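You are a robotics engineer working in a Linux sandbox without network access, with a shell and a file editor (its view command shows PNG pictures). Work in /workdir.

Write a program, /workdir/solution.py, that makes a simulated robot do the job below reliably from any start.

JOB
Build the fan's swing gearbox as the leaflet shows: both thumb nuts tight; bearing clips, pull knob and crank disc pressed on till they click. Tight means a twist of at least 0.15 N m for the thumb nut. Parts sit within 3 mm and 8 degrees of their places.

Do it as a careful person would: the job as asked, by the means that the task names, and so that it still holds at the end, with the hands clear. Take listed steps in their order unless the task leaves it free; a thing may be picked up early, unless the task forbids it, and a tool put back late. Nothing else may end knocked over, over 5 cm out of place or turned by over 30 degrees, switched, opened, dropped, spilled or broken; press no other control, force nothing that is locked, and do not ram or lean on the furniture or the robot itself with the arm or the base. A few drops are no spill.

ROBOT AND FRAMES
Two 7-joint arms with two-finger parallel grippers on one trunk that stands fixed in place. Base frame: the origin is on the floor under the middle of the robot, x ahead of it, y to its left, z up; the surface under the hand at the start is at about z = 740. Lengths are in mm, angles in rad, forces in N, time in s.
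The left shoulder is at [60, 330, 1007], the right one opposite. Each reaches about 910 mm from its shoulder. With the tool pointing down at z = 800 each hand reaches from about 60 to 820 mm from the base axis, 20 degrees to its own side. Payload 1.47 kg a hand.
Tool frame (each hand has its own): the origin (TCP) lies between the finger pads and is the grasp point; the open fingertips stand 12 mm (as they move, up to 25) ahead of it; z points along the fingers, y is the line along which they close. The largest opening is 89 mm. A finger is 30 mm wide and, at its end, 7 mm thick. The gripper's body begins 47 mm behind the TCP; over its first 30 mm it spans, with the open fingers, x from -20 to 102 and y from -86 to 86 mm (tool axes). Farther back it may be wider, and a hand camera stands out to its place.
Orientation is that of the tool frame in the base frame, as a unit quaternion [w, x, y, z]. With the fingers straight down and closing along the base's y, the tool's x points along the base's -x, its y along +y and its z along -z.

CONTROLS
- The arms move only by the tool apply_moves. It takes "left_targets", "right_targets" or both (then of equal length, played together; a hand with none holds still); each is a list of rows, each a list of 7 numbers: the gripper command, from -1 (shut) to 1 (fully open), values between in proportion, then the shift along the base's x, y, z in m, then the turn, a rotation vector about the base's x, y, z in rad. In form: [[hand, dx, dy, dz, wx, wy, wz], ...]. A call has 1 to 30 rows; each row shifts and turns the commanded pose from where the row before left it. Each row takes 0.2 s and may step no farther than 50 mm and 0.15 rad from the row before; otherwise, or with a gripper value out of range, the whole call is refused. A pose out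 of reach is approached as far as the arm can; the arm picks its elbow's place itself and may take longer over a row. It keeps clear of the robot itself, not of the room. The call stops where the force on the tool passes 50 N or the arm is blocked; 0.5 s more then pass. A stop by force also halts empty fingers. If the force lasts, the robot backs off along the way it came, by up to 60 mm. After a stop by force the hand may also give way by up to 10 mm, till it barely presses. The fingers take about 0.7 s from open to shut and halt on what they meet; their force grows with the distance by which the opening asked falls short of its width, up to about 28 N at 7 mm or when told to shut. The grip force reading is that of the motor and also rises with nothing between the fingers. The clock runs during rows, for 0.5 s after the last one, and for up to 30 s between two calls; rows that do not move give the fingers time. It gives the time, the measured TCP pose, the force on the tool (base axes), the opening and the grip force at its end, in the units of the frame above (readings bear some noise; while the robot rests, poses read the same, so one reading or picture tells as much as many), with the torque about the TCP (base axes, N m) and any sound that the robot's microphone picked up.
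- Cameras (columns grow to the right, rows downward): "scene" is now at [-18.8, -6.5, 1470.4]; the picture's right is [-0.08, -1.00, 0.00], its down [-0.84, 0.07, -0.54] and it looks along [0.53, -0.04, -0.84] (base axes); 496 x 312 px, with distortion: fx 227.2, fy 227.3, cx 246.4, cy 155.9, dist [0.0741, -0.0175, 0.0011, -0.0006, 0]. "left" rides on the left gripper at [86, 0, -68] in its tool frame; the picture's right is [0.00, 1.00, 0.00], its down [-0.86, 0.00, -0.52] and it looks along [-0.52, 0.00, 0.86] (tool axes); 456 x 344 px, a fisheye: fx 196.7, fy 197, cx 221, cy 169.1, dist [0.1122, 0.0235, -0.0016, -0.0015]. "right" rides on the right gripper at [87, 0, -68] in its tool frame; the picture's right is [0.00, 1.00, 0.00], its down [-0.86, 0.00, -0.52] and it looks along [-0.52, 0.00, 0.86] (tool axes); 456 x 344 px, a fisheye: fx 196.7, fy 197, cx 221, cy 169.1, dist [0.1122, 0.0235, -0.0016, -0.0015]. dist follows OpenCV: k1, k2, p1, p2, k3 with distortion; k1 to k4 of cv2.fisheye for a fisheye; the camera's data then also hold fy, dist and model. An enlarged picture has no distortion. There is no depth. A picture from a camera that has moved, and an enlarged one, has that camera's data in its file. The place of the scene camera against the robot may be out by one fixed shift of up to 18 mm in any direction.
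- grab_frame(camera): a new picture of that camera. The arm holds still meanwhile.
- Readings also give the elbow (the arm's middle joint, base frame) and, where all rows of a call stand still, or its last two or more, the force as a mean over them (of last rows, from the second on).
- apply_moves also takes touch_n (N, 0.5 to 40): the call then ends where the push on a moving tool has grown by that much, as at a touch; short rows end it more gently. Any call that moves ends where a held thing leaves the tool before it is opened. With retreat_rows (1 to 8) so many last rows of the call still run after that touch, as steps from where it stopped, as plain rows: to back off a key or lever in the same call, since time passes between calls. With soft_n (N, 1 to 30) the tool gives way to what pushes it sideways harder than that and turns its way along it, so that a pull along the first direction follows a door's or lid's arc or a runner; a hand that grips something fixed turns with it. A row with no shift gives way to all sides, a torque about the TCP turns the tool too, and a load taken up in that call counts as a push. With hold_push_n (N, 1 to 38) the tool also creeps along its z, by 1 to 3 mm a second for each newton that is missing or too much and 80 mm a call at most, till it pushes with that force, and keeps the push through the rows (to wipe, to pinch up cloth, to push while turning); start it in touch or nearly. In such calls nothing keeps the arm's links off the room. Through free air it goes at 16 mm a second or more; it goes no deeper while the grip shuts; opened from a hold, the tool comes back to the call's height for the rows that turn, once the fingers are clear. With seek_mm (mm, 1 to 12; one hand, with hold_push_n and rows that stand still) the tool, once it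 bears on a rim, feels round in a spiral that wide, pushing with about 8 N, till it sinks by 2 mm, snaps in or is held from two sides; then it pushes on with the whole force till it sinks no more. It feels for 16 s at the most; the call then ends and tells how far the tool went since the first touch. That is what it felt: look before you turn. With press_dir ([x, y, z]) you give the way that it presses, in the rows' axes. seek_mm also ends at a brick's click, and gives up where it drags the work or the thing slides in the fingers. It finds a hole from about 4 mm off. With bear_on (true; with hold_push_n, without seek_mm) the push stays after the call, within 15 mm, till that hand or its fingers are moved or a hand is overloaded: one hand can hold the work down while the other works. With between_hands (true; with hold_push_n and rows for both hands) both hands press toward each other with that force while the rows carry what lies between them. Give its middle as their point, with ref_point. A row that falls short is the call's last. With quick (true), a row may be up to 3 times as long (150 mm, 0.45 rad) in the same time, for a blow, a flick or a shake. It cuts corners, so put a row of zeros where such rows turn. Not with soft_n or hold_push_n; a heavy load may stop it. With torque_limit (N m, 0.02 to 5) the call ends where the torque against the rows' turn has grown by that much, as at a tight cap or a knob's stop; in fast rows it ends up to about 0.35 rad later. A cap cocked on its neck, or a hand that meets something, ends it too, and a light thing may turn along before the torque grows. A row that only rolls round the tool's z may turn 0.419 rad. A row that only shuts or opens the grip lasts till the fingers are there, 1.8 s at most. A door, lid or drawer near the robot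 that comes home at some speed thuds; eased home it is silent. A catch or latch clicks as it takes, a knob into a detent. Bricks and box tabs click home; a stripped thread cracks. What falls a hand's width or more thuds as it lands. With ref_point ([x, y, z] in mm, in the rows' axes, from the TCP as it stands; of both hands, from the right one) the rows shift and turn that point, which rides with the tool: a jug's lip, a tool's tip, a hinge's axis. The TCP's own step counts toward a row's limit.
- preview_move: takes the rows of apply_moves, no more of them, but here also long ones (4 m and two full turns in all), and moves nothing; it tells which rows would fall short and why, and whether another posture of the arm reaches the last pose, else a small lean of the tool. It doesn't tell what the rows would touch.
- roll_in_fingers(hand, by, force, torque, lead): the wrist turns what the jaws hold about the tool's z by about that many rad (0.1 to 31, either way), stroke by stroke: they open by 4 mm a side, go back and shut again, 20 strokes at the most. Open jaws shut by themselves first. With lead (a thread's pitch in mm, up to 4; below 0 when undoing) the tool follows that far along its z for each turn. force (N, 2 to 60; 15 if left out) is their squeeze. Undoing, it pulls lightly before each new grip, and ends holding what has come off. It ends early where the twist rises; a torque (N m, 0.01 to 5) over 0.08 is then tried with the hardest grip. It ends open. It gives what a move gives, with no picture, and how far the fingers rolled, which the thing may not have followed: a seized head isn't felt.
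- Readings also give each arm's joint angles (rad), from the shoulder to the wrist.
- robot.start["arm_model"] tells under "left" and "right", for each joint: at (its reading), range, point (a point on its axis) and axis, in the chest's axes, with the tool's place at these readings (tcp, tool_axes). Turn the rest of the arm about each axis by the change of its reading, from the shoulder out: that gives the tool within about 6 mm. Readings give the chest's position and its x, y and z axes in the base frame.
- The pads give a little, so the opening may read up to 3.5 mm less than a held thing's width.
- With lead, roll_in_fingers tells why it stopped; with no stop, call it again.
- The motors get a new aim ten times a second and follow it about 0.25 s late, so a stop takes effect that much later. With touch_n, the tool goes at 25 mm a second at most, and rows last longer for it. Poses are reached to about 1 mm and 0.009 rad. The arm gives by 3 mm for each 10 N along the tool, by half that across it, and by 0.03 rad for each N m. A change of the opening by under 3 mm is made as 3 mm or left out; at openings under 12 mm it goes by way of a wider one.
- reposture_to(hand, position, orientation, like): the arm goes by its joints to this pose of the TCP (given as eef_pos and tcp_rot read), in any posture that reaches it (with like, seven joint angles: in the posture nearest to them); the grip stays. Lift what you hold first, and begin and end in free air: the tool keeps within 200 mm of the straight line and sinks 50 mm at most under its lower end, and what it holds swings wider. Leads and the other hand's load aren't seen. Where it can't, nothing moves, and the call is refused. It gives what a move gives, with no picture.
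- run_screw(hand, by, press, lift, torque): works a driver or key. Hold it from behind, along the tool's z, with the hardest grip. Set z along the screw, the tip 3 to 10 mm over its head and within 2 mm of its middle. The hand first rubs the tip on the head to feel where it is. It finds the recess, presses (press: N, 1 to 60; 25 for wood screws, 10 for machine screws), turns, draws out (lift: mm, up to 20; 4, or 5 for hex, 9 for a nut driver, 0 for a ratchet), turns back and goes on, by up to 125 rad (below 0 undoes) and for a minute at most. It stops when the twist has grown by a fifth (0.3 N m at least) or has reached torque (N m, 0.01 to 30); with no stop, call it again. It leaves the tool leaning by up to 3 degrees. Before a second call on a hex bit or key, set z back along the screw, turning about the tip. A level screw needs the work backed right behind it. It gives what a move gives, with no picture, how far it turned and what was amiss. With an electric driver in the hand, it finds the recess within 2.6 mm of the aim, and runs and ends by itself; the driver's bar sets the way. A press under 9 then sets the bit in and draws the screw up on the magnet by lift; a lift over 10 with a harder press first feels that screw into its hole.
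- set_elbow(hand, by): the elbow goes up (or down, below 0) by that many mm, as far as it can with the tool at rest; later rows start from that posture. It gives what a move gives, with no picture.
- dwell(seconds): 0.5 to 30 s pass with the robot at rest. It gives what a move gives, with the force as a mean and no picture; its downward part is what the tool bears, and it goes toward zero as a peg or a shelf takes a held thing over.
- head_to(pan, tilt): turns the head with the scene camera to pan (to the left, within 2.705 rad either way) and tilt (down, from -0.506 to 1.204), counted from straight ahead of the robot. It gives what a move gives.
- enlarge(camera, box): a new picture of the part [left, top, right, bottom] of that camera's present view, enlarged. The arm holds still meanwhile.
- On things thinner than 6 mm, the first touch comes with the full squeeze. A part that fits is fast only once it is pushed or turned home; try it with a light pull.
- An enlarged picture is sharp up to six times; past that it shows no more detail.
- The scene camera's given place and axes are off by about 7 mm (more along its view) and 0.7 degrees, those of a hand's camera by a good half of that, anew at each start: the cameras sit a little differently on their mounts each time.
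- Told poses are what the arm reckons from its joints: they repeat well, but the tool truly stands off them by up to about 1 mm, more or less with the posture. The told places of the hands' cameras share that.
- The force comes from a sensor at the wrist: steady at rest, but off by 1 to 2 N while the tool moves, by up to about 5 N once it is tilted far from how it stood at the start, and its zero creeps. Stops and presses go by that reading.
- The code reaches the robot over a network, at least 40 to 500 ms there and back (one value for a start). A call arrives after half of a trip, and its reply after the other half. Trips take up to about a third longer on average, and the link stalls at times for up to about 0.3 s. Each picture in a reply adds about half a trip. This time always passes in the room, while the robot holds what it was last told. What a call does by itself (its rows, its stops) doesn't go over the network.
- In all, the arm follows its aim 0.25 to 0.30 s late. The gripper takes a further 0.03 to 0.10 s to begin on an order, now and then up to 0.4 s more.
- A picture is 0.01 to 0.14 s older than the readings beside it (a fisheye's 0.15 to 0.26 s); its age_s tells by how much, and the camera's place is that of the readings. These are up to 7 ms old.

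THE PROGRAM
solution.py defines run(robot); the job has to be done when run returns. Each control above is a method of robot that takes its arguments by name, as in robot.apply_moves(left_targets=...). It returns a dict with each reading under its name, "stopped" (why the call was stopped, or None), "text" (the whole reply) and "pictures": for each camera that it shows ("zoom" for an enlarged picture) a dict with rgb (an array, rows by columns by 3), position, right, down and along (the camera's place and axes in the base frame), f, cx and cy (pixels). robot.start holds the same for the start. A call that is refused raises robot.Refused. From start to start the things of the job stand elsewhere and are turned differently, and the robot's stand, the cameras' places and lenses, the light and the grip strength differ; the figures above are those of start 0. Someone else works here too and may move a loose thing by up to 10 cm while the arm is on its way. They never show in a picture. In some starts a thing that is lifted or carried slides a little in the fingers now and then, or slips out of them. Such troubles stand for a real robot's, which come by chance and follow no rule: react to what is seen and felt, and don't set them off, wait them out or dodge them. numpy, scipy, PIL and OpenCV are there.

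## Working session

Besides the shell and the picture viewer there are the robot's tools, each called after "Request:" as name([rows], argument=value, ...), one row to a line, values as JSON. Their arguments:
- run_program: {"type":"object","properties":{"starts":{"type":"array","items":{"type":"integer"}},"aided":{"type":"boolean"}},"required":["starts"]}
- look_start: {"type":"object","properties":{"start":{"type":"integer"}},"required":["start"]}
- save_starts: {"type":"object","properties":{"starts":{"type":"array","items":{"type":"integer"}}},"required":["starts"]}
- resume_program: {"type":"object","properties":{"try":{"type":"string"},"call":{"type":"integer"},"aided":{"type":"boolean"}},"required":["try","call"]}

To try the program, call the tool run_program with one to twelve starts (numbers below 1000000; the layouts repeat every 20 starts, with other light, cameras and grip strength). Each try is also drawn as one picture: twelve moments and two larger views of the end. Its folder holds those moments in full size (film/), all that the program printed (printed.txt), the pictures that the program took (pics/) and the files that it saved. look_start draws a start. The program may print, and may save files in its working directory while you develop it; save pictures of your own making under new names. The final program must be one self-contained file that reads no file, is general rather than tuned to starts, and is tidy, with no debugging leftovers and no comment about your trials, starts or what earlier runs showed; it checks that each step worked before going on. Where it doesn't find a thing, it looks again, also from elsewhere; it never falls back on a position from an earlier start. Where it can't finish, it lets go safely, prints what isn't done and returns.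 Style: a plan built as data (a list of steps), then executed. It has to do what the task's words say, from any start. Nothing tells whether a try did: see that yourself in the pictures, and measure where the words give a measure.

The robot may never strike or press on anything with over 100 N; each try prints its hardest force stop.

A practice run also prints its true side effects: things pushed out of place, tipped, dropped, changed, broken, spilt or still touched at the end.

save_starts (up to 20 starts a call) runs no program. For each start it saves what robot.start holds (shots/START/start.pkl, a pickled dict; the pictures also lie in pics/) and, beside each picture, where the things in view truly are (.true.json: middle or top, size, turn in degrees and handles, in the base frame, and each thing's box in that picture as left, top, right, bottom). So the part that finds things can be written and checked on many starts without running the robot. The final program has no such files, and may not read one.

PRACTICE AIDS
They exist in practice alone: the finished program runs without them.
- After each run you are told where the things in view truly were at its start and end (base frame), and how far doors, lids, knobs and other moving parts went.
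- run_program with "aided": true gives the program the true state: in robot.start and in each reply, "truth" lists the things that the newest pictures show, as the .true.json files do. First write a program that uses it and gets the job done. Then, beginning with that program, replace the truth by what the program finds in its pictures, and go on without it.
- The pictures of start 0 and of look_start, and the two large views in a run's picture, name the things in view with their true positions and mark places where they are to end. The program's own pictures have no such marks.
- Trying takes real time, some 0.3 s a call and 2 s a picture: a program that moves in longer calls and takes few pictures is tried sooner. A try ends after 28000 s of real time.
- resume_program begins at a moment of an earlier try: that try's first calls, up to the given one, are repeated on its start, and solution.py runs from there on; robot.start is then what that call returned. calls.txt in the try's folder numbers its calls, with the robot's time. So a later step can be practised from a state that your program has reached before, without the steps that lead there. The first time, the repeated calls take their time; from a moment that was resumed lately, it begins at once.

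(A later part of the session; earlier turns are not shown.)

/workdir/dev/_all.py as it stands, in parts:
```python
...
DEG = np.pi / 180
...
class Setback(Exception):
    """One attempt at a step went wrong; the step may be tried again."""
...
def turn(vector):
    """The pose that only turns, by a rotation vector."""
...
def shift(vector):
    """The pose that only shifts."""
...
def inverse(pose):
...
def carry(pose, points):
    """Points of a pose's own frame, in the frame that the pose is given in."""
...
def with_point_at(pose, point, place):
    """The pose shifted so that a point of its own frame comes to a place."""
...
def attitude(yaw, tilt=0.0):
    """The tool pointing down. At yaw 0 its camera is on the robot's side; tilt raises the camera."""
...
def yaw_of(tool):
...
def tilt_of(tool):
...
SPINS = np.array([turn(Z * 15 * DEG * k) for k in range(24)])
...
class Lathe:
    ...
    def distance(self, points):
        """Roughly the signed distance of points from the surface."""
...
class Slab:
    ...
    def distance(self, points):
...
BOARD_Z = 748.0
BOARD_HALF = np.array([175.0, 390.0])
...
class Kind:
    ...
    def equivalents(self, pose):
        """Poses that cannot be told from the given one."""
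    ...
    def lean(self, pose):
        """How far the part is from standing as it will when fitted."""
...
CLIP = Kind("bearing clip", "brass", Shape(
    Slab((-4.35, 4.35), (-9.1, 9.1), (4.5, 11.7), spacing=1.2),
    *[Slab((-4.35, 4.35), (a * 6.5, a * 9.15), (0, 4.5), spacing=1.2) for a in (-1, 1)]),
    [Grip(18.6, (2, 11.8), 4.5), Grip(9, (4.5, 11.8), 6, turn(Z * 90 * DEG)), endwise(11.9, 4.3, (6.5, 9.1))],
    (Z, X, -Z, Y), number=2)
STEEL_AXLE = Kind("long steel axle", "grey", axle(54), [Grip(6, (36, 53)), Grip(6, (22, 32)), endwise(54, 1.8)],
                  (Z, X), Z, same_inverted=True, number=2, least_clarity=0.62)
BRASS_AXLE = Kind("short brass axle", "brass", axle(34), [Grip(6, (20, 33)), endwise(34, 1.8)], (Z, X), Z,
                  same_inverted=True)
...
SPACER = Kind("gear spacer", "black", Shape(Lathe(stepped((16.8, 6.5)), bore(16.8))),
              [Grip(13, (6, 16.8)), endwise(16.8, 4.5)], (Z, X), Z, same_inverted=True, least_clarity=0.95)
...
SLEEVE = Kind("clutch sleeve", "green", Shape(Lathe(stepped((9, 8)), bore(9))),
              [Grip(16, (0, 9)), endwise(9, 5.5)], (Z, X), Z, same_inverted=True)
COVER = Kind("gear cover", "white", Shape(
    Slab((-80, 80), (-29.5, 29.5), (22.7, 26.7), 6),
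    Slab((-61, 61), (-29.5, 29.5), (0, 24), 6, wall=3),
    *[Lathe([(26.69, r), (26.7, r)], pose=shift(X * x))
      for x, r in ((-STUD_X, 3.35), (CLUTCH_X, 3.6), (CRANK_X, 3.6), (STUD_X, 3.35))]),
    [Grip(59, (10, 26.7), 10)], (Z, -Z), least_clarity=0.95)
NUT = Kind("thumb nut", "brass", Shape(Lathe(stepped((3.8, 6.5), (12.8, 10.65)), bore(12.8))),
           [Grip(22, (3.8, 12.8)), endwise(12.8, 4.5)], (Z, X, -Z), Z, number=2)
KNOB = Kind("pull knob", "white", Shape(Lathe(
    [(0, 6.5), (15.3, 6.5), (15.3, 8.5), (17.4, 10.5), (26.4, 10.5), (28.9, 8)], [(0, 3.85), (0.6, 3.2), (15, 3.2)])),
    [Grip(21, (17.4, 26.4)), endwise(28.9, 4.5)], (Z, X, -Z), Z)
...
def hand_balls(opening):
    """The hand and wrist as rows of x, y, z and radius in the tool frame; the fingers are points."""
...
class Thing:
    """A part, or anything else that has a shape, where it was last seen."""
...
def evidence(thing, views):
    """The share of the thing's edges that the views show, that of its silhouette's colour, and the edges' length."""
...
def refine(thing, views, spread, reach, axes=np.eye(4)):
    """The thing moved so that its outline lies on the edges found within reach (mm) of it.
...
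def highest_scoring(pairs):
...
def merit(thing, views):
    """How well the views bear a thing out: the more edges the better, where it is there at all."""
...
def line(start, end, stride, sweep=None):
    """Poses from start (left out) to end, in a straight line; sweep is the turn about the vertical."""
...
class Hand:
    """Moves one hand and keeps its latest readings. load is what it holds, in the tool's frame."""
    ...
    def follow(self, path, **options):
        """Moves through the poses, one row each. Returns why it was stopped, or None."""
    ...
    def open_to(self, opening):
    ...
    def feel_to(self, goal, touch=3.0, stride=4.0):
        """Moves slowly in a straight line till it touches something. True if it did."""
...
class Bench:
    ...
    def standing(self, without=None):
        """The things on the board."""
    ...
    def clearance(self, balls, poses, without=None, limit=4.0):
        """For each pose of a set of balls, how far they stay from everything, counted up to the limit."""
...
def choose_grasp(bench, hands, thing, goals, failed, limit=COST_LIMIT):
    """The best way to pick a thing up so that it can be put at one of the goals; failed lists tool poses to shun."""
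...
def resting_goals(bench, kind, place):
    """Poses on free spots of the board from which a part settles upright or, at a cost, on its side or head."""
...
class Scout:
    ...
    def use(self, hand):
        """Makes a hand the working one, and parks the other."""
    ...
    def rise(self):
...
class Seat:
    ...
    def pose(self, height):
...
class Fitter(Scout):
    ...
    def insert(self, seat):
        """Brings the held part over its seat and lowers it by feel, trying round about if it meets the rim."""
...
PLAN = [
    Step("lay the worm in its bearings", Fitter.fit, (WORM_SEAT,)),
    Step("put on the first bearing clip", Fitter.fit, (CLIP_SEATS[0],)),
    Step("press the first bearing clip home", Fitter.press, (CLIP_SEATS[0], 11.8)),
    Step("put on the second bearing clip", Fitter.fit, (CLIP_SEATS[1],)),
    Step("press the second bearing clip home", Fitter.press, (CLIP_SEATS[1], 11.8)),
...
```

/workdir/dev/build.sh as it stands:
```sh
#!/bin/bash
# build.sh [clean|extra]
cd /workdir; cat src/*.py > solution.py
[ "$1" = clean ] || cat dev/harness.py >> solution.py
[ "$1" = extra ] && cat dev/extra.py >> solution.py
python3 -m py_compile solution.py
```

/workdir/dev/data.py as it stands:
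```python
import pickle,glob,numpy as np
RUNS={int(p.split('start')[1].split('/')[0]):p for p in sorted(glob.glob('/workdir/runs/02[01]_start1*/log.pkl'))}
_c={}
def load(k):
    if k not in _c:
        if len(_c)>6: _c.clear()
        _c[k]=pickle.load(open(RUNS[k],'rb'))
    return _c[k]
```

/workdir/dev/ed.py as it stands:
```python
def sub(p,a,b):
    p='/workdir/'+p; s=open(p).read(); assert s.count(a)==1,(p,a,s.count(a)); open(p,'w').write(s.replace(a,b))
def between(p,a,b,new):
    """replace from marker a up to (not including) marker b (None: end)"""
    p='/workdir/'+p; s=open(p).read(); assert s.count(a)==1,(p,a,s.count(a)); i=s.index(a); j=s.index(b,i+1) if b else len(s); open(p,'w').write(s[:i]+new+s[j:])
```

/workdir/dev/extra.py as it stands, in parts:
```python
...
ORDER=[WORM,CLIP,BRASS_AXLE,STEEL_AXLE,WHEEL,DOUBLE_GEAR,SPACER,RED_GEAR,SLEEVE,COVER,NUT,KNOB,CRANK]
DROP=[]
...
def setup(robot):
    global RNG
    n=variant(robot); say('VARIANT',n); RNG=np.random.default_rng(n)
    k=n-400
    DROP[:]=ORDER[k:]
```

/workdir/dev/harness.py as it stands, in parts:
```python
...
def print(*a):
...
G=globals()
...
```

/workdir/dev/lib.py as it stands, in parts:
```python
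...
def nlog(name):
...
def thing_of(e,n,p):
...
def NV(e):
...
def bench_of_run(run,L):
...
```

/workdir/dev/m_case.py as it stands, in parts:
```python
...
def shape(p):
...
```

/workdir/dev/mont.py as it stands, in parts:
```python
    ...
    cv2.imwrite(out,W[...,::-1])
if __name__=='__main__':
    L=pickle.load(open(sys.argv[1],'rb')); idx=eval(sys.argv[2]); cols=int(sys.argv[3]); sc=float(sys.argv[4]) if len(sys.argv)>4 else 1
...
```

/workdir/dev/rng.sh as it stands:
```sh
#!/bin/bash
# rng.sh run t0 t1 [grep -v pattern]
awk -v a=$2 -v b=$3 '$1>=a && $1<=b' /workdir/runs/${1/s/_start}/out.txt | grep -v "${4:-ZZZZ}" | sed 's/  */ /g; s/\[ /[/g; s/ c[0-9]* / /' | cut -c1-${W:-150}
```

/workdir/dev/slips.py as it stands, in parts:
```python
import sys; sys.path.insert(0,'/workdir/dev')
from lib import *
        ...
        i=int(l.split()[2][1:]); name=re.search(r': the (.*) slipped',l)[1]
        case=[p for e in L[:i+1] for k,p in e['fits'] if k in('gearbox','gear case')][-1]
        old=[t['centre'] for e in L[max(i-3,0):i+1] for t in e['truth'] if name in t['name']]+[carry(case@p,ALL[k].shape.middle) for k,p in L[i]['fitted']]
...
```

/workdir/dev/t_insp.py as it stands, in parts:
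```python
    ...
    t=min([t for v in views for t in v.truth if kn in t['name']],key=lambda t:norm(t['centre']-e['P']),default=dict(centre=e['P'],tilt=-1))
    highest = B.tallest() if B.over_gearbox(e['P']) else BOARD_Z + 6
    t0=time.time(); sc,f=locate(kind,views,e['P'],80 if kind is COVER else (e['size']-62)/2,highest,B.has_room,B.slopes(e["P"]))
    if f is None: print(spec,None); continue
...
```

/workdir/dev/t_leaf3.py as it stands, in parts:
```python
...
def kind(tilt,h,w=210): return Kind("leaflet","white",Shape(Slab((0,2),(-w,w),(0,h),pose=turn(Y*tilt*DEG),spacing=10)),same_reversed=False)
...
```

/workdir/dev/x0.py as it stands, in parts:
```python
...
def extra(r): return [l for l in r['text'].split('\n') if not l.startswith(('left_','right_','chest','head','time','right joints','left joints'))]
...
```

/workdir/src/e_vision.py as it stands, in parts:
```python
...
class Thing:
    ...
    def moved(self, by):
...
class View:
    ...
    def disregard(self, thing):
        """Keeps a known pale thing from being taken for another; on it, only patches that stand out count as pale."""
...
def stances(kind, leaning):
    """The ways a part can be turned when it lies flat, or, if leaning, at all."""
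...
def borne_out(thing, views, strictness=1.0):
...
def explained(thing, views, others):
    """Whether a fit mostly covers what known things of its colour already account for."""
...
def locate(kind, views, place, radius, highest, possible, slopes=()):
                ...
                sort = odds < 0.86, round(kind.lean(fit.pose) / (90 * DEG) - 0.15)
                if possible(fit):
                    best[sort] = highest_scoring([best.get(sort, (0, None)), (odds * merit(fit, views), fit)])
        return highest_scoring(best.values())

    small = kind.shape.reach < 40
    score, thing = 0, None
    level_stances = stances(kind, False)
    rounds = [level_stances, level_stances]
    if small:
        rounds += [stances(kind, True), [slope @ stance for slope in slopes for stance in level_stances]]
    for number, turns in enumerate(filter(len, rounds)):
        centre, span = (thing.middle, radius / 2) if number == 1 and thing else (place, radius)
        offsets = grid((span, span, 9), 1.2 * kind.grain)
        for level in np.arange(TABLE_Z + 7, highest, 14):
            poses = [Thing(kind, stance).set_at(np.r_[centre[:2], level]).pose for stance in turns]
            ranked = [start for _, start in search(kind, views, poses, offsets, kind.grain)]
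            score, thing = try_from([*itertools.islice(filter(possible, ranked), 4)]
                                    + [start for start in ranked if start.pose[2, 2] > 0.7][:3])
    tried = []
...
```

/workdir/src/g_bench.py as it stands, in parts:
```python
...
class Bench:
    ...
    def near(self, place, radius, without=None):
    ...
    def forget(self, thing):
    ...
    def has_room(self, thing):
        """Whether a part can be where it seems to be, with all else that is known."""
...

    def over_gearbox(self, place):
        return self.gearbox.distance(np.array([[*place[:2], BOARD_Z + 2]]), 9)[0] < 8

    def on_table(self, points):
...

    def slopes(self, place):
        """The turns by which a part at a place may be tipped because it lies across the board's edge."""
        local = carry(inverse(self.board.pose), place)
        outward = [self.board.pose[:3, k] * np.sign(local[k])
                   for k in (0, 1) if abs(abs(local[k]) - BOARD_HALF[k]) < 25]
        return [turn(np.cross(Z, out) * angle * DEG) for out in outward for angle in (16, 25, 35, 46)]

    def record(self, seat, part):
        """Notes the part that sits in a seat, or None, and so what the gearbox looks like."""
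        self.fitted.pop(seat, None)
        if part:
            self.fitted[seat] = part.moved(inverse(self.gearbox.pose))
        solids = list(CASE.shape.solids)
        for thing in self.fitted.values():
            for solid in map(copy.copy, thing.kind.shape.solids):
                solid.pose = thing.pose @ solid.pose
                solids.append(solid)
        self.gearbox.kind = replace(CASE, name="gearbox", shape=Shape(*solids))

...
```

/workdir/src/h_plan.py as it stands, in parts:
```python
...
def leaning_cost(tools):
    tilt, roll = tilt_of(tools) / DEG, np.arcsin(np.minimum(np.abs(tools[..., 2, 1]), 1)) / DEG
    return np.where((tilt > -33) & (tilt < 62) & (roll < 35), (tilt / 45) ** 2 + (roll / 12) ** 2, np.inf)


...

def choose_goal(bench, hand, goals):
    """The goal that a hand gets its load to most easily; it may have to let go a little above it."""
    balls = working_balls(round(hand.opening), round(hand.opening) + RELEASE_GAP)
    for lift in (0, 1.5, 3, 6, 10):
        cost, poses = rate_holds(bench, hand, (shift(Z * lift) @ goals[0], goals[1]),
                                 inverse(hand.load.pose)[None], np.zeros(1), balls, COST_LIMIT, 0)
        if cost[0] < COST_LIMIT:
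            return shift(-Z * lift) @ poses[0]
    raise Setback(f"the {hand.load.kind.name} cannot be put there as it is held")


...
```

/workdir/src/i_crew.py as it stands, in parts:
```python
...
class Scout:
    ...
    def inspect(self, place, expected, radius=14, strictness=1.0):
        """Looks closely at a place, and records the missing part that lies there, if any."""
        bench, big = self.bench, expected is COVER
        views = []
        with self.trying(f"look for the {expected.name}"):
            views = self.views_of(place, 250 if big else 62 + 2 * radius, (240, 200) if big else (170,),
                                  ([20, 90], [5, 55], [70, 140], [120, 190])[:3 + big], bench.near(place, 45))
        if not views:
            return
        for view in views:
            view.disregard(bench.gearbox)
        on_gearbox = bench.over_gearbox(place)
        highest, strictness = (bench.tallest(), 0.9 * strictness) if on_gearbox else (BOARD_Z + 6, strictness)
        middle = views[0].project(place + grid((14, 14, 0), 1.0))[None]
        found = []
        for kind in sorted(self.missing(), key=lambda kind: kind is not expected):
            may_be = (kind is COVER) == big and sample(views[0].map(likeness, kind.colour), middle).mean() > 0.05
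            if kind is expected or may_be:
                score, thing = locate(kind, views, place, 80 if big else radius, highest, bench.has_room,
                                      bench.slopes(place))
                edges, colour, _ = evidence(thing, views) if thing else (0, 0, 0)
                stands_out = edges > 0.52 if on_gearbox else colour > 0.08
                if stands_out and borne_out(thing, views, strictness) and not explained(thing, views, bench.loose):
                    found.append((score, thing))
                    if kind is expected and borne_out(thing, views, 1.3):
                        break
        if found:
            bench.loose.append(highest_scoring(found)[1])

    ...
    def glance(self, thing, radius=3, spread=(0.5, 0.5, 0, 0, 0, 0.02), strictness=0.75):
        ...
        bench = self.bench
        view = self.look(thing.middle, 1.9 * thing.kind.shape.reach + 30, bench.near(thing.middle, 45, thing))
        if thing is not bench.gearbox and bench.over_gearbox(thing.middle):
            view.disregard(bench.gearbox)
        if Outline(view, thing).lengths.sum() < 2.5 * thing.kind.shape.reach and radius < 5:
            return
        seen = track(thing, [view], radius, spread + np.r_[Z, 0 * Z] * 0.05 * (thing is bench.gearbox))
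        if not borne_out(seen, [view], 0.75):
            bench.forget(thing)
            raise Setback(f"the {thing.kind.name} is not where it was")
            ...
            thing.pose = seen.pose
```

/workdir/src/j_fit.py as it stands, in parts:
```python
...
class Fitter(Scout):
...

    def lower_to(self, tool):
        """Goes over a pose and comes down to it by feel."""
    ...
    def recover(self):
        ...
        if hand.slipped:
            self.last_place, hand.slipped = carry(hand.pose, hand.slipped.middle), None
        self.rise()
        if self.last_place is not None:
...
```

```bash
cd /workdir && python3 dev/slips.py 030 031 032 033 034 035 036 039 040 044 045 046 047 048 2>&1 | fold -w 200; cat > dev/t_grasp.py <<'E'
"""t_grasp.py run:view:kind ... - plan a grasp for the logged fit"""
import sys; sys.path.insert(0,'/workdir/dev')
from lib import *
class H:
    def __init__(s,side): s.side=side; s.missed=[]
    strain=Hand.strain
SEATS={s.arguments[0].kind:s.arguments[0] for s in PLAN}
def scene(spec):
    run,i,kn=spec.split(':'); run=run.replace('s','_start'); i=int(i); L=nlog(run); B=bench_of_run(run,L); e=L[i]
    g=[s for s in e['screens'] if s[0] in('gearbox','gear case')]; B.gearbox=thing_of(e,*g[0])
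    f=[f for f in e['fits'] if kn in f[0]][-1]; t=thing_of(e,*f); B.loose=[t]
    return B,t
if __name__=='__main__':
  for spec in sys.argv[1:]:
    B,t=scene(spec); seat=SEATS[t.kind]; hands=[H('left'),H('right')]
    print(spec,'in case',carry(inverse(B.gearbox.pose),t.middle),(inverse(B.gearbox.pose)@t.pose)[:3,2])
    poses=t.kind.equivalents(B.gearbox.pose@seat.pose(seat.proud+seat.drop))
    for name,goals in (('seat',(poses,np.zeros(len(poses)))),('rest',resting_goals(B,t.kind,t.middle))):
        t0=time.time(); g=choose_grasp(B,hands,t,goals,[])
        print('  ',name,'%.1f'%g.cost,g.hand and (g.hand.side,g.width,g.opening,'roll %.0f tilt %.0f'%(np.arcsin((g.part@g.hold)[2,1])/DEG,tilt_of(g.part@g.hold)/DEG)),'%.0fs'%(time.time()-t0),flush=True)
E
```

```text
184 thumb nut [20. 59. 11.] 90  | 188 bearing clip [-132.  -40.    4.] 90  | 188 gear cover [295. -88.  13.] 0  | 188 thumb nut [-113.   52.    6.] 180  | 191 white worm wheel [-321. -134.    8.] 0  |
 191 gear spacer [-117.  -95.    8.] 0  | 197 bearing clip ? | 197 bearing clip ? | 204 steel worm [-97. 165.   6.] 58  | 224 long steel axle [-219.   84.   33.] 25  | 237 steel worm [-107. -132.   -0
.] 3  | 237 white worm wheel [-263.  -46.    8.] 0  | 238 clutch sleeve [48. 66.  4.] 0  | 238 pull knob [112. -12.   9.] 77  | 277 thumb nut [-68.  48.   6.] 180  | 277 thumb nut [-227. -104.    6.] 
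180  | 279 yellow double gear [ -88. -159.   13.] 41  | 292 yellow double gear [-240.  -87.   12.] 180  | 300 bearing clip [-381.   20.    6.] 180  | 303 long steel axle [-102.   38.   27.] 0  | 304 s
hort brass axle [14. -3.  9.] 90 CASE | 304 short brass axle [ 18. -62.   3.] 90  | 304 long steel axle [-179.  -68.    3.] 90  | 306 yellow double gear [-265.  -84.   12.] 0  | 311 pull knob [140. -9
2.   9.] 77  | 303 crank disc [ 103. -165.    9.] 0  | 304 bearing clip [-139. -239.   -5.] 90  | 304 pull knob [ 76. 147.   6.] 51  | 316 bearing clip ? | 316 bearing clip [-238.  -85.    6.] 180  | 
316 yellow double gear [-99. -64.  13.] 41  | 317 yellow double gear [ 31. -73.  12.] 0  | 317 gear cover [  -4. -107.   13.] 0  | 318 thumb nut [ 217. -140.    6.] 180  | 319 steel worm [ 15. -13.  1
9.] 17 CASE | 332 thumb nut ? | 333 long steel axle [-199.   22.    3.] 90  | 324 steel worm ? | 325 long steel axle [-155.   77.   15.] 90  | 325 gear spacer [-24.  64.   8.] 0  | 326 thumb nut [335.
 -47.   6.] 180  | 328 crank disc [-25. -91.   9.] 0  | 403 white worm wheel [-44.  65.   8.] 0  | 405 bearing clip [-74.  60.   6.] 0  | 405 gear spacer [-64.  80.   8.] 180  | 407 bearing clip [-192
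.  -91.    4.] 90  | 409 large red gear ? | 410 long steel axle [67. 21. 11.] 74 CASE | 105
```

```bash
cd /workdir && python3 - <<'E'
exec(open('/workdir/dev/ed.py').read())
between('src/g_bench.py','    def slopes(self, place):','    def record(self, seat, part):','''    def slopes(self, kind, place):
        """The turns by which a part at a place may be tipped: across the board's edge, or, the cover, on the axles."""
        local = carry(inverse(self.board.pose), place)
        outward = [self.board.pose[:3, k] * np.sign(local[k])
                   for k in (0, 1) if abs(abs(local[k]) - BOARD_HALF[k]) < 25 and kind is not COVER]
        if kind is COVER and self.gearbox in self.near(place, 60):
            outward = [self.gearbox.pose[:3, 1], -self.gearbox.pose[:3, 1]]
        return [turn(np.cross(Z, out) * angle * DEG) for out in outward for angle in (16, 25, 35, 46)]

    def known_parts(self):
        """The loose parts, and the fitted ones that might be taken for loose ones."""
        return self.loose + [part.moved(self.gearbox.pose) for part in self.fitted.values() if part.kind is not COVER]

''')
sub('src/i_crew.py','bench.slopes(place))','bench.slopes(kind, place))')
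sub('src/i_crew.py','''                stands_out = edges > 0.52 if on_gearbox else colour > 0.08
                if stands_out and borne_out(thing, views, strictness) and not explained(thing, views, bench.loose):
''','''                plain = (edges > 0.52 if on_gearbox else colour > 0.08) and borne_out(thing, views, strictness)
                if plain and not explained(thing, views, bench.known_parts()):
''')
sub('src/e_vision.py','''    rounds = [level_stances, level_stances]
    if small:
        rounds += [stances(kind, True), [slope @ stance for slope in slopes for stance in level_stances]]
''','''    rounds = [level_stances, level_stances, stances(kind, True) if small else [],
              [slope @ stance for slope in slopes for stance in level_stances if small or stance[2, 2] > 0]]
''')
sub('src/i_crew.py','''        if thing is not bench.gearbox and bench.over_gearbox(thing.middle):
            view.disregard(bench.gearbox)
''','''        on_gearbox = thing is not bench.gearbox and bench.over_gearbox(thing.middle)
        if on_gearbox:
            view.disregard(bench.gearbox)
''')
sub('src/i_crew.py','''        if not borne_out(seen, [view], 0.75):
            bench.forget(thing)''','''        if not borne_out(seen, [view], 0.55 if on_gearbox else 0.75):
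            bench.forget(thing)''')
sub('src/h_plan.py','(roll < 35)','(roll < 47)')
sub('dev/t_insp.py','B.slopes(e["P"])','B.slopes(kind,e["P"])')
E
grep -n "locate gear cover" runs/048_start40[3579]/out.txt | awk '{print $1,$3,$0}' | cut -c1-200 | awk 'NR%3==0' | head -20; cd dev; timeout 500 python3 t_grasp.py 048s409:198:cover 048s407:201:cover
```

```text
runs/048_start403/out.txt:564:2524 v320 runs/048_start403/out.txt:564:2524 c1217 v320   locate gear cover at [565.9   5.  769.6] lean 0 yaw 89.7 err [ -2.1   1.  -13.4] ev [   0.59    0.64 1683.64] me
runs/048_start403/out.txt:581:2647 v334 runs/048_start403/out.txt:581:2647 c1250 v334   locate gear cover at [568.4   4.4 783. ] lean 39 yaw -268.5 err [ 0.4  0.4 -0. ] ev [   0.82    0.67 1288.47] me
runs/048_start403/out.txt:604:2812 v352 runs/048_start403/out.txt:604:2812 c1290 v352   locate gear cover at [568.7   5.6 772.7] lean 19 yaw -269.5 err [  0.7   1.6 -10.3] ev [   0.57    0.54 1432.61]
runs/048_start403/out.txt:616:2993 v379 runs/048_start403/out.txt:616:2993 c1364 v379   locate gear cover at [565.3   4.5 763.2] lean 4 yaw 89.4 err [ -2.7   0.5 -19.8] ev [  0.58   0.73 915.4 ] merit
runs/048_start403/out.txt:624:3161 v401 runs/048_start403/out.txt:624:3161 c1415 v401   locate gear cover at [567.7   6.7 776. ] lean 164 yaw 88.7 err [-0.3  2.7 -7. ] ev [   0.47    0.55 1668.66] mer
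runs/048_start403/out.txt:627:3309 v422 runs/048_start403/out.txt:627:3309 c1472 v422   locate gear cover at [565.9  -3.4 761.4] lean 0 yaw 89.7 err [ -2.1  -7.4 -21.6] ev [   0.6     0.51 1842.07] me
runs/048_start403/out.txt:652:3627 v475 runs/048_start403/out.txt:652:3627 c1600 v475   locate gear cover at [568.1   4.3 783.2] lean 38 yaw -268.5 err [0.1 0.3 0.2] ev [   0.76    0.62 1452.22] merit
runs/048_start403/out.txt:675:3808 v493 runs/048_start403/out.txt:675:3808 c1642 v493   locate gear cover at [565.9   5.  768.8] lean 0 yaw 89.7 err [ -2.1   1.  -14.2] ev [   0.59    0.66 1767.51] me
runs/048_start405/out.txt:456:2046 v234 runs/048_start405/out.txt:456:2046 c875 v234   locate gear cover at [446.7   1.8 797.7] lean 4 yaw 89.6 err [1.7 1.8 9.7] ev [   0.8     0.82 1557.37] merit 27.
runs/048_start405/out.txt:503:2391 v261 runs/048_start405/out.txt:503:2391 c967 v261   locate gear cover at [446.8   2.3 797.7] lean 4 yaw 89.6 err [1.8 2.3 9.7] ev [   0.81    0.75 1505.95] merit 26.
runs/048_start405/out.txt:561:2729 v288 runs/048_start405/out.txt:561:2729 c1068 v288   locate gear cover at [447.   -1.3 798. ] lean 3 yaw 89.5 err [ 2.  -1.3 10. ] ev [   0.79    0.89 1397.73] merit
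runs/048_start407/out.txt:367:1524 v201 runs/048_start407/out.txt:367:1524 c756 v201   locate gear cover at [657.7  53.7 786.9] lean 37 yaw 79.4 err [-1.3 -0.3 -0.1] ev [   0.74    0.77 1364.73] merit
runs/048_start407/out.txt:386:1686 v215 runs/048_start407/out.txt:386:1686 c802 v215   locate gear cover at [660.5  57.7 761.3] lean 0 yaw 82.0 err [  1.5   3.7 -25.7] ev [   0.57    0.58 1515.38] mer
runs/048_start407/out.txt:397:1788 v225 runs/048_start407/out.txt:397:1788 c831 v225   locate gear cover at [657.7  53.8 786.8] lean 37 yaw 79.4 err [-1.3 -0.2 -0.2] ev [   0.73    0.84 1401.37] merit
runs/048_start407/out.txt:416:1965 v239 runs/048_start407/out.txt:416:1965 c877 v239   locate gear cover at [656.3  36.2 766.7] lean 8 yaw 81.8 err [ -2.7 -17.8 -20.3] ev [   0.58    0.62 1241.2 ] mer
runs/048_start407/out.txt:427:2070 v249 runs/048_start407/out.txt:427:2070 c902 v249   locate gear cover at [657.7  53.8 786.8] lean 37 yaw 79.5 err [-1.3 -0.2 -0.2] ev [   0.7    0.8 1499.7] merit 23
runs/048_start409/out.txt:363:1444 v206 runs/048_start409/out.txt:363:1444 c748 v206   locate gear cover at [578.3 -47.3 772.8] lean 14 yaw -268.5 err [  0.3   0.7 -15.2] ev [   0.57    0.58 1477.62] 
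runs/048_start409/out.txt:400:1737 v233 runs/048_start409/out.txt:400:1737 c830 v233   locate gear cover at [577.8 -42.9 769.3] lean 10 yaw -268.3 err [ -0.2   5.1 -18.7] ev [   0.63    0.72 1237.52] 
048s409:198:cover in case [ -2.79 -10.23  40.58] [ 0.07 -0.64  0.76]
   seat 11.8 ('left', 59, 73, 'roll -40 tilt -4') 1s
   rest 11.8 ('left', 59, 73, 'roll -40 tilt -4') 0s
048s407:201:cover in case [-4.23 21.32 38.93] [0.03 0.6  0.8 ]
   seat 12.8 ('right', 59, 73, 'roll -36 tilt 40') 0s
   rest 12.4 ('right', 59, 73, 'roll -36 tilt 40') 0s
```

```bash
cd /workdir/dev; (timeout 570 python3 t_insp.py 048s403:320:cover 048s403:322:cover 048s403:352:cover 048s405:234:cover 048s405:261:cover 048s407:199:cover 048s407:215:cover > /tmp/a.txt &  timeout 570 python3 t_insp.py 048s409:206:cover 048s409:233:cover 048s407:239:cover 048s403:422:cover 048s405:288:cover > /tmp/b.txt; wait); cat /tmp/a.txt /tmp/b.txt
```

```text
048s403:320:cover -> 18.8 [568.0, 4.0, 783.0] 39 err [ -2.1   1.  -12.9] lean 0 [   0.58    0.64 1685.12] ok.85 11s
048s403:322:cover -> 20.7 [568.0, 4.0, 783.0] 39 err [0.1 0.4 0.5] lean 38 [   0.78    0.61 1253.54] OK 46s
048s403:352:cover -> 24.0 [568.0, 4.0, 783.0] 39 err [0.  0.7 0.5] lean 38 [   0.85    0.68 1286.88] OK 10s
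048s405:234:cover -> 27.4 [445.0, 0.0, 788.0] 30 err [1.7 3.1 9.8] lean 4 [   0.81    0.83 1539.83] OK 48s
048s405:261:cover -> 26.1 [445.0, 0.0, 788.0] 30 err [1.8 1.2 9.7] lean 4 [   0.8     0.77 1552.42] OK 48s
048s407:199:cover -> 17.9 [659.0, 54.0, 787.0] 37 err [  1.2   2.7 -25.6] lean 0 [   0.58    0.56 1541.98] ok.85 11s
048s407:215:cover -> 18.3 [659.0, 54.0, 787.0] 37 err [  1.4   3.4 -25.3] lean 0 [   0.57    0.59 1518.23] ok.85 11s
048s409:206:cover -> 26.1 [578.0, -48.0, 788.0] 40 err [-0.3  0.2  0.2] lean 40 [   0.77    0.89 1430.31] OK 43s
048s409:233:cover -> 28.1 [578.0, -48.0, 788.0] 40 err [-0.5  0.2  0.4] lean 40 [   0.77    0.88 1633.61] OK 11s
048s407:239:cover -> 16.0 [659.0, 54.0, 787.0] 37 err [  0.7  -0.3 -25.6] lean 0 [   0.55    0.54 1438.47] ok.85 11s
048s403:422:cover -> 20.9 [568.0, 4.0, 783.0] 39 err [ -2.1  -5.6 -21.6] lean 0 [   0.63    0.54 1774.15] ok.85 11s
048s405:288:cover -> 26.7 [445.0, 0.0, 788.0] 30 err [ 2.  -1.4 10. ] lean 3 [   0.79    0.89 1401.51] OK 47s
```

View /workdir/pics/m.png

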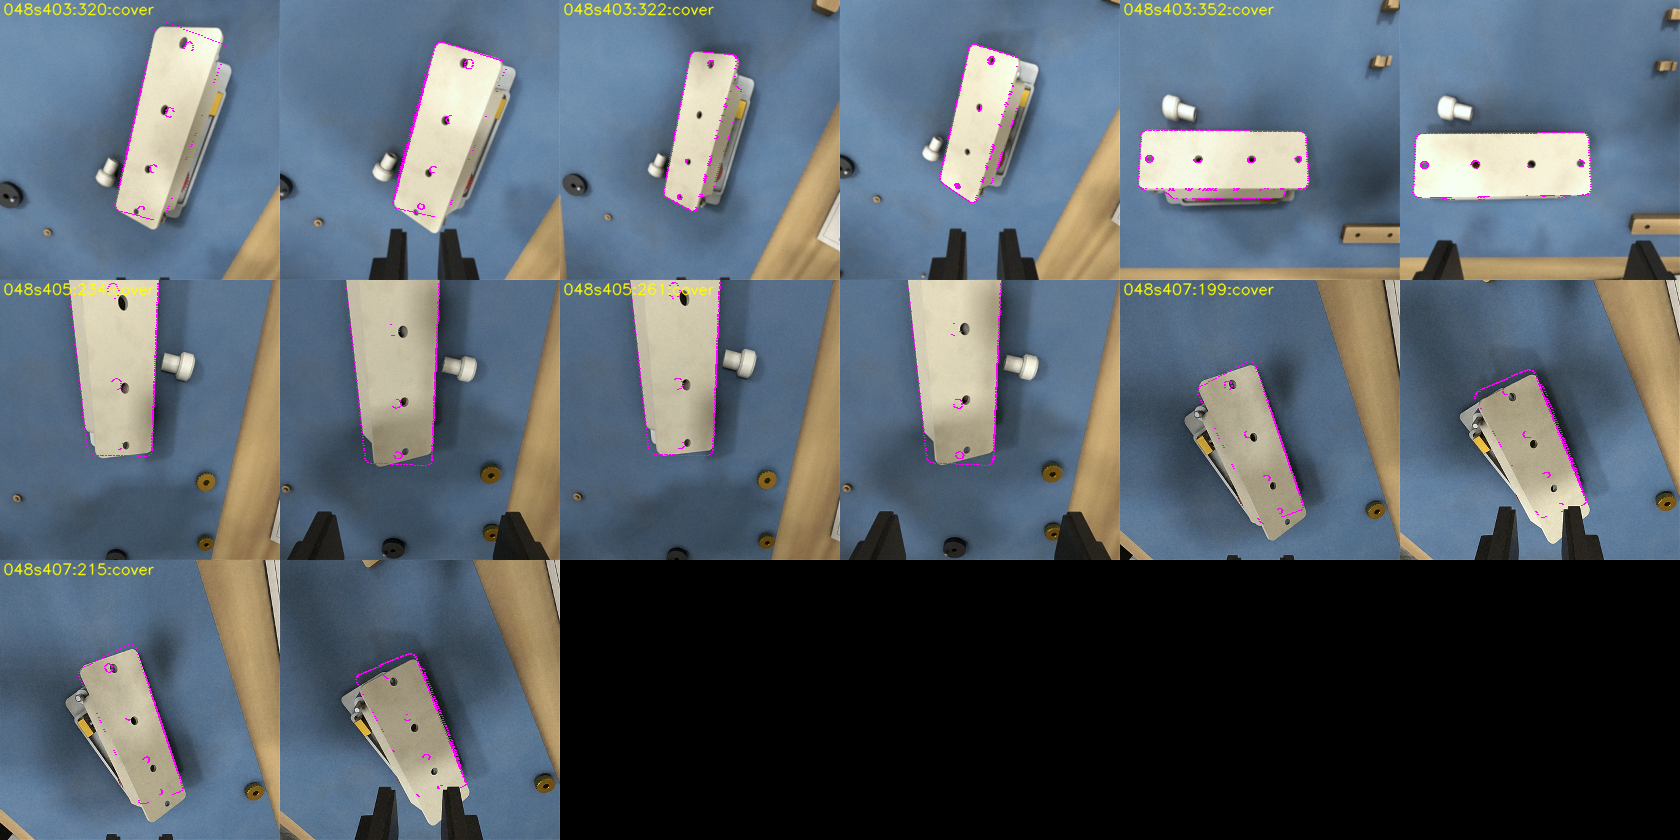

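```bash
cd /workdir && python3 - <<'E'
exec(open('/workdir/dev/ed.py').read())
sub('src/g_bench.py','''    def over_gearbox(self, place):
        return self.gearbox.distance(np.array([[*place[:2], BOARD_Z + 2]]), 9)[0] < 8
''','''    def on_gearbox(self, kind, place):
        """Whether a part at about a place may be lying on the gearbox."""
        return self.gearbox in self.near(np.r_[place[:2], BOARD_Z + 2], 50 if kind is COVER else 8)
''')
sub('src/g_bench.py','if kind is COVER and self.gearbox in self.near(place, 60):','if kind is COVER and self.on_gearbox(kind, place):')
sub('src/i_crew.py','bench.over_gearbox(place)','bench.on_gearbox(expected, place)')
sub('src/i_crew.py','bench.over_gearbox(thing.middle)','bench.on_gearbox(thing.kind, thing.middle)')
sub('dev/t_insp.py',"B.over_gearbox(e['P'])","B.on_gearbox(kind,e['P'])")
E
cat > dev/t_c.py <<'E'
import sys; sys.path.insert(0,'/workdir/dev')
from lib import *
run='048_start405'; i=234; L=nlog(run); B=bench_of_run(run,L); e=L[i]
views=[NV(L[i-1]),NV(L[i])]; g=[s for s in e['screens'] if s[0]=='gearbox']; B.gearbox=thing_of(e,*g[0])
for v in views: v.disregard(B.gearbox)
print(e['P'])
for s in (1,-1):
    t=Thing(COVER,turn(Y*s*30*DEG)@turn(Z*89*DEG)); t=t.moved(shift([445,0,788]-t.middle))
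    f=refine(t,views,[3,3,3,.2,.2,.2],4); print(s,f.middle,COVER.lean(f.pose)/DEG,evidence(f,views),merit(f,views),B.has_room(f))
E
python3 dev/t_c.py; W=150 dev/rng.sh 048s405 1983 2200 "set_elbow\| then" | head -30
```

```text
[463.86 -53.46 771.17]
1 [444.72   0.91 788.38] 29.98685927969994 (np.float64(0.6547777516629878), np.float64(0.8459471809129292), np.float64(1420.5908308406156)) 25.5449401718183 True
-1 [444.94   2.85 779.73] 31.250924557347798 (np.float64(0.4238144828235597), np.float64(0.49655653881386913), np.float64(710.96671225983)) 7.255070003478525 True
1983 v226 PRINT Trying to put on the cover: TEST DROP.
1988 v227 track review gearbox at [437.8 0.4 776.1] lean 0 yaw -89.8 err [-0.2 0.4 0.5] ev [0.13 0.52 2664.2 ] moved [-0.06 -0.32 0. ]
1991 v228 level_fit gearbox at [450.6 0.5 776.1] lean 0 yaw -90.8 err [12.6 0.5 0.5] ev [0.15 0.34 2662.97] 25.2s
2001 v229 level_fit gearbox at [450.8 -12.8 776.1] lean 0 yaw -90.9 err [12.8 -12.8 0.5] ev [0.13 0.18 2488.46] 26.9s
2011 v230 level_fit gearbox at [453.9 -30.1 776.1] lean 0 yaw -89.2 err [15.9 -30.1 0.5] ev [0.11 0.05 2671.13] 28.9s
2021 v231 level_fit gearbox at [443.8 0.3 776.1] lean 0 yaw -90.3 err [5.8 0.3 0.5] ev [0.2 0.53 2918.86] 31.0s
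2032 v232 level_fit gearbox at [438.4 0.6 776.1] lean 0 yaw -90.0 err [0.4 0.6 0.5] ev [0.24 0.55 2890.65] 27.8s
2032 v232 track find_gearbox pull knob at [499.7 -5. 758.4] lean 90 yaw -191.4 err [0.7 -0. 0.4] ev [0.64 0.8 221.12] moved [0.71 1.44 0. ]
2032 v232 track find_gearbox thumb nut at [545.1 -119.8 754.4] lean 0 yaw -209.7 err [0.1 1.2 0.4] ev [0.66 0.82 151.26] moved [-0.2 0.2 0. ]
2046 v234 locate gear cover at [446.7 1.8 797.7] lean 4 yaw 89.6 err [1.7 1.8 9.7] ev [0.8 0.82 1557.37] merit 27.1 OK 74.9s
2046 v234 grasp gear cover 0.59 left w59 o73 pitch -0 tip [0. 0. 11.3] tool [445.5 1.5 816.6] yaw -90 tilt 1 1.9s
2092 v235 track glance gear cover at [440.8 7.3 797.7] lean 4 yaw -90.3 err [-4.2 7.3 9.7] ev [0.37 0.42 437.13] moved [-5.92 5.53 0. ]
2092 v235 PRINT Trying to put on the cover: the gear cover is not where it was.
2097 v236 track review gearbox at [437.5 0.1 776.1] lean 0 yaw -90.4 err [-0.5 0.1 0.5] ev [0.13 0.52 2677.89] moved [-0.39 -0.59 0. ]
2100 v237 level_fit gearbox at [450.7 0.3 776.1] lean 0 yaw -90.7 err [12.7 0.3 0.5] ev [0.16 0.34 2686.89] 23.7s
2111 v238 level_fit gearbox at [451.1 -13. 776.1] lean 0 yaw -90.9 err [13.1 -13. 0.5] ev [0.1 0.19 2515.53] 28.7s
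2122 v239 level_fit gearbox at [435.3 7. 776.1] lean 0 yaw -92.5 err [-2.7 7. 0.5] ev [0.09 0.18 2505.52] 24.0s
2132 v240 level_fit gearbox at [444.1 0.3 776.1] lean 0 yaw -90.4 err [6.1 0.3 0.5] ev [0.2 0.55 2927.39] 14.6s
2142 v241 level_fit gearbox at [438.3 0.3 776.1] lean 0 yaw -90.2 err [0.3 0.3 0.5] ev [0.22 0.53 2903.1 ] 18.7s
2142 v241 track find_gearbox pull knob at [499.7 -5.4 758.4] lean 90 yaw -191.6 err [0.7 -0.4 0.4] ev [0.58 0.75 221.32] moved [0.77 1.02 0. ]
2142 v241 track find_gearbox thumb nut at [544.6 -120.1 754.4] lean 0 yaw -209.7 err [-0.4 0.9 0.4] ev [0.67 0.77 151.33] moved [-0.71 -0.03 0. ]
2156 v243 locate gear cover at [446.5 -3.6 797.9] lean 5 yaw 89.5 err [1.5 -3.6 9.9] ev [0.78 0.72 1612.12] merit 25.1 OK 81.3s
2156 v243 grasp gear cover 0.67 left w59 o73 pitch -0 tip [0. 0. 11.3] tool [444.9 -3.6 816.8] yaw 89 tilt -0 1.1s
2197 v244 track glance gear cover at [443.4 -9. 797.9] lean 5 yaw 89.4 err [-1.6 -9. 9.9] ev [0.35 0.4 467.33] moved [-3.11 -5.41 0. ]
2197 v244 PRINT Trying to put on the cover: the gear cover is not where it was.
```

```bash
cd /workdir && python3 - <<'E'
exec(open('/workdir/dev/ed.py').read())
sub('src/h_plan.py','''def choose_goal(bench, hand, goals):''','''def choose_push(bench, hands, thing):
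    """A hand, and the ends of a level stroke by which its shut fingers shift a part and touch nothing else."""
    balls, points = hand_balls(0), thing.points
    fingers = balls[balls[:, 3] == 0, :3]
    best = (0, None)
    for spin, tilt, way in itertools.product(SPINS, (0, 20 * DEG, 40 * DEG), SPINS[::2, :3, 0]):
        tool = spin @ attitude(0, tilt)
        tool = with_point_at(tool, fingers[(fingers @ tool[2, :3]).argmin()] * [1, 0, 1], thing.middle)
        strain, hand = min(((hand.strain(tool), hand) for hand in hands), key=lambda pair: pair[0])
        blocked = np.mean([other.distance(points + 7 * way + 2 * Z, 1) < 0 for other in bench.standing(thing)], 1).sum()
        for aside, up in itertools.product((0, -0.7, 0.7), (0, 0.3 * np.ptp(points[:, 2]))):
            if 9 - strain - 20 * blocked > best[0]:
                offset = np.cross(Z, way) * aside * thing.kind.shape.reach + Z * up
                stroke = np.array([shift(offset + way * step) @ tool for step in range(-40, 30, 2)])
                first = np.argmax([thing.distance(carry(pose, fingers), 2).min() < 1.2 for pose in stroke])
                stroke = stroke[max(first - 1, 0):][:12]
                free = np.cumprod(bench.clearance(balls, stroke, thing) > 0.7).sum() * (first > 0)
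                best = highest_scoring([best, (free - 3 - strain - 20 * blocked, (hand, stroke[0], stroke[free - 1]))])
    if not best[1]:
        raise Setback(f"the fingers do not get at the {thing.kind.name}")
    return best[1]


def choose_goal(bench, hand, goals):''')
sub('src/j_fit.py','''                bench.forget(thing)
                self.last_place = thing.middle
                raise Setback(f"there is no way to grip the {seat.kind.name}")
''','''                self.dislodge(thing)
                raise Setback(f"the {seat.kind.name} could not be gripped where it lay")
''')
sub('src/j_fit.py','''    def lower_to(self, tool):''','''    def dislodge(self, thing):
        """Gives a light push to a part that the fingers cannot get round."""
        self.last_place = thing.middle
        self.bench.forget(thing)
        hand, start, end = choose_push(self.bench, self.hands, thing)
        self.use(hand)
        hand.open_to(0)
        self.lower_to(start)
        hand.feel_to(end, stride=2)
        hand.follow(line(hand.aim, start, 4))
        self.rise()

    def lower_to(self, tool):''')
E
cat > dev/t_push.py <<'E'
from t_grasp import *
for spec in sys.argv[1:]:
    B,t=scene(spec); G=inverse(B.gearbox.pose); t0=time.time()
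    print(spec,'in case',carry(G,t.middle),(G@t.pose)[:3,2])
    try:
        h,a,b=choose_push(B,[H('left'),H('right')],t); f=hand_balls(0); f=f[f[:,3]==0,:3]; tip=f[(f@a[2,:3]).argmin()]*[1,0,1]
        print('   ',h.side,'tip',carry(G@a,tip),'->',carry(G@b,tip),'yaw in case %.0f tilt %.0f strain %.1f'%(yaw_of(G@a)/DEG,tilt_of(a)/DEG,h.strain(a)),'%.0fs'%(time.time()-t0),flush=True)
    except Setback as s: print('   ',s,'%.0fs'%(time.time()-t0),flush=True)
E
cd dev; timeout 570 python3 t_push.py 048s400:178:brass 048s404:191:sleeve 048s406:179:sleeve 048s408:167:sleeve
```

```text
Traceback (most recent call last):
  File "/workdir/dev/t_push.py", line 3, in <module>
    B,t=scene(spec); G=inverse(B.gearbox.pose); t0=time.time()
        ~~~~~^^^^^^
  File "/workdir/dev/t_grasp.py", line 10, in scene
    g=[s for s in e['screens'] if s[0] in('gearbox','gear case')]; B.gearbox=thing_of(e,*g[0])
                                                                                         ~^^^
IndexError: list index out of range
```

```bash
cd /workdir && python3 - <<'E'
exec(open('/workdir/dev/ed.py').read())
sub('src/j_fit.py','''            self.last_place, hand.slipped = carry(hand.pose, hand.slipped.middle), None
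''','''            self.last_place, hand.slipped = np.r_[carry(hand.pose, hand.slipped.middle)[:2], BOARD_Z + 15], None
''')
sub('dev/t_grasp.py',"g=[s for s in e['screens'] if s[0] in('gearbox','gear case')]; B.gearbox=thing_of(e,*g[0])","g=[s for x in L[:i+1] for s in x['screens'] if s[0] in('gearbox','gear case')]; B.gearbox=thing_of(e,*g[-1])")
E
cd dev; timeout 570 python3 t_push.py 048s400:178:brass 048s404:191:sleeve 048s406:179:sleeve 048s408:167:sleeve
```

```text
048s400:178:brass in case [-13.98  -0.04   9.36] [0.55 0.83 0.  ]
    right tip [-1.82 -6.97 11.13] -> [-20.94   3.92  11.13] yaw in case 75 tilt -0 strain 0.0 2s
048s404:191:sleeve in case [-17.27 -19.14  18.61] [ 0.34 -0.75  0.56]
    left tip [-12.27 -23.71  24.06] -> [-31.25 -34.84  24.06] yaw in case 135 tilt 20 strain 0.0 4s
048s406:179:sleeve in case [-17.79  22.04  13.45] [-0.01  1.    0.  ]
    left tip [ 4.79 34.92 18.21] -> [-14.31  24.02  18.21] yaw in case 15 tilt -0 strain 0.0 6s
048s408:167:sleeve in case [-24.19 -23.71  17.85] [-0.02 -0.55 -0.84]
    right tip [-38.26 -39.32  22.72] -> [-19.22 -28.31  22.72] yaw in case -180 tilt -0 strain 0.0 3s
```

```bash
cd /workdir && python3 - <<'E'
exec(open('/workdir/dev/ed.py').read())
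between('src/h_plan.py','def choose_push(bench, hands, thing):','def choose_goal(bench, hand, goals):','''def push_stroke(bench, thing, tool, way):
    """Poses in line with a tool pose by which the shut fingers meet a part squarely and touch nothing else."""
    balls = hand_balls(0)
    stroke = np.array([shift(way * step) @ tool for step in range(-50, 30, 2)])
    gaps = thing.distance(np.array([carry(pose, balls[balls[:, 3] == 0, :3]) for pose in stroke]), 4).min(1)
    start = np.argmax(gaps < 1.2) - 1
    if start < 0 or gaps[start] - gaps[start + 1] < 1.3:
        return []
    stroke = stroke[start:start + 10]
    return stroke[np.cumprod(bench.clearance(balls, stroke, thing) > 0.5) > 0]


def choose_push(bench, hands, thing):
    """A hand, and the ends of the level stroke by which it can push a part most freely."""
    points, balls = thing.points, hand_balls(0)
    best = (0, None)
    for way in SPINS[::2, :3, 0]:
        ahead = points + 2 * Z + np.outer([4, 8, 12], way)[:, None]
        room = np.exp(-20 * sum((other.distance(ahead, 1) < 0).mean() for other in bench.standing(thing)))
        half = np.cross(Z, way) * np.ptp(points @ np.cross(Z, way)) / 2
        for spin, tilt in itertools.product(SPINS, (0, 35 * DEG)):
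            tool = spin @ attitude(0, tilt)
            tool = with_point_at(tool, balls[(balls[:, :3] @ tool[2, :3]).argmin(), :3] * [1, 0, 1], thing.middle)
            ease, hand = highest_scoring((room * (1 - hand.strain(tool) / 6), hand) for hand in hands)
            for aside, up in itertools.product((0, -0.7, 0.7), (0, 0.2 * np.ptp(points[:, 2]))):
                if 7 * ease > best[0]:
                    stroke = push_stroke(bench, thing, shift(aside * half + Z * up) @ tool, way)
                    best = highest_scoring([best, ((len(stroke) - 3) * ease, (hand, stroke))])
    if not best[1]:
        raise Setback(f"the fingers do not get at the {thing.kind.name}")
    hand, stroke = best[1]
    return hand, stroke[0], stroke[-1]


''')
E
cd dev; timeout 570 python3 t_push.py 048s400:178:brass 048s404:191:sleeve 048s406:179:sleeve 048s408:167:sleeve
```

```text
048s400:178:brass in case [-13.98  -0.04   9.36] [0.55 0.83 0.  ]
    right tip [ 4.01  0.07 10.54] -> [-13.98  -0.04  10.54] yaw in case 75 tilt -0 strain 0.0 2s
048s404:191:sleeve in case [-17.27 -19.14  18.61] [ 0.34 -0.75  0.56]
    left tip [-29.12 -19.77  22.24] -> [-13.47 -28.66  22.24] yaw in case 0 tilt 35 strain 0.1 6s
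048s406:179:sleeve in case [-17.79  22.04  13.45] [-0.01  1.    0.  ]
    left tip [-6.6  34.71 16.62] -> [-22.23  25.79  16.62] yaw in case 30 tilt -0 strain 0.0 5s
048s408:167:sleeve in case [-24.19 -23.71  17.85] [-0.02 -0.55 -0.84]
    right tip [-40.18 -30.11  21.09] -> [-30.18 -30.1   21.09] yaw in case 75 tilt 35 strain 0.1 6s
```

```bash
cd /workdir && python3 - <<'E'
exec(open('/workdir/dev/ed.py').read())
sub('dev/extra.py','''    k=n-400
    DROP[:]=ORDER[k:]''','''    DROP[:]=[[SLEEVE]*2+[COVER],[SLEEVE]*2+[COVER],[SLEEVE]*2+[NUT]*2,[COVER,NUT,NUT],[COVER,KNOB],[COVER]*2,[BRASS_AXLE]*2+[SLEEVE],[BRASS_AXLE]*2+[SPACER],[STEEL_AXLE]*2,[STEEL_AXLE]*2,[CLIP]*2,[CLIP]*2][n-420]''')
E
awk 'length>120' src/*.py; dev/build.sh extra; cp -r src bak/src_049
```

```text
(no output)
```

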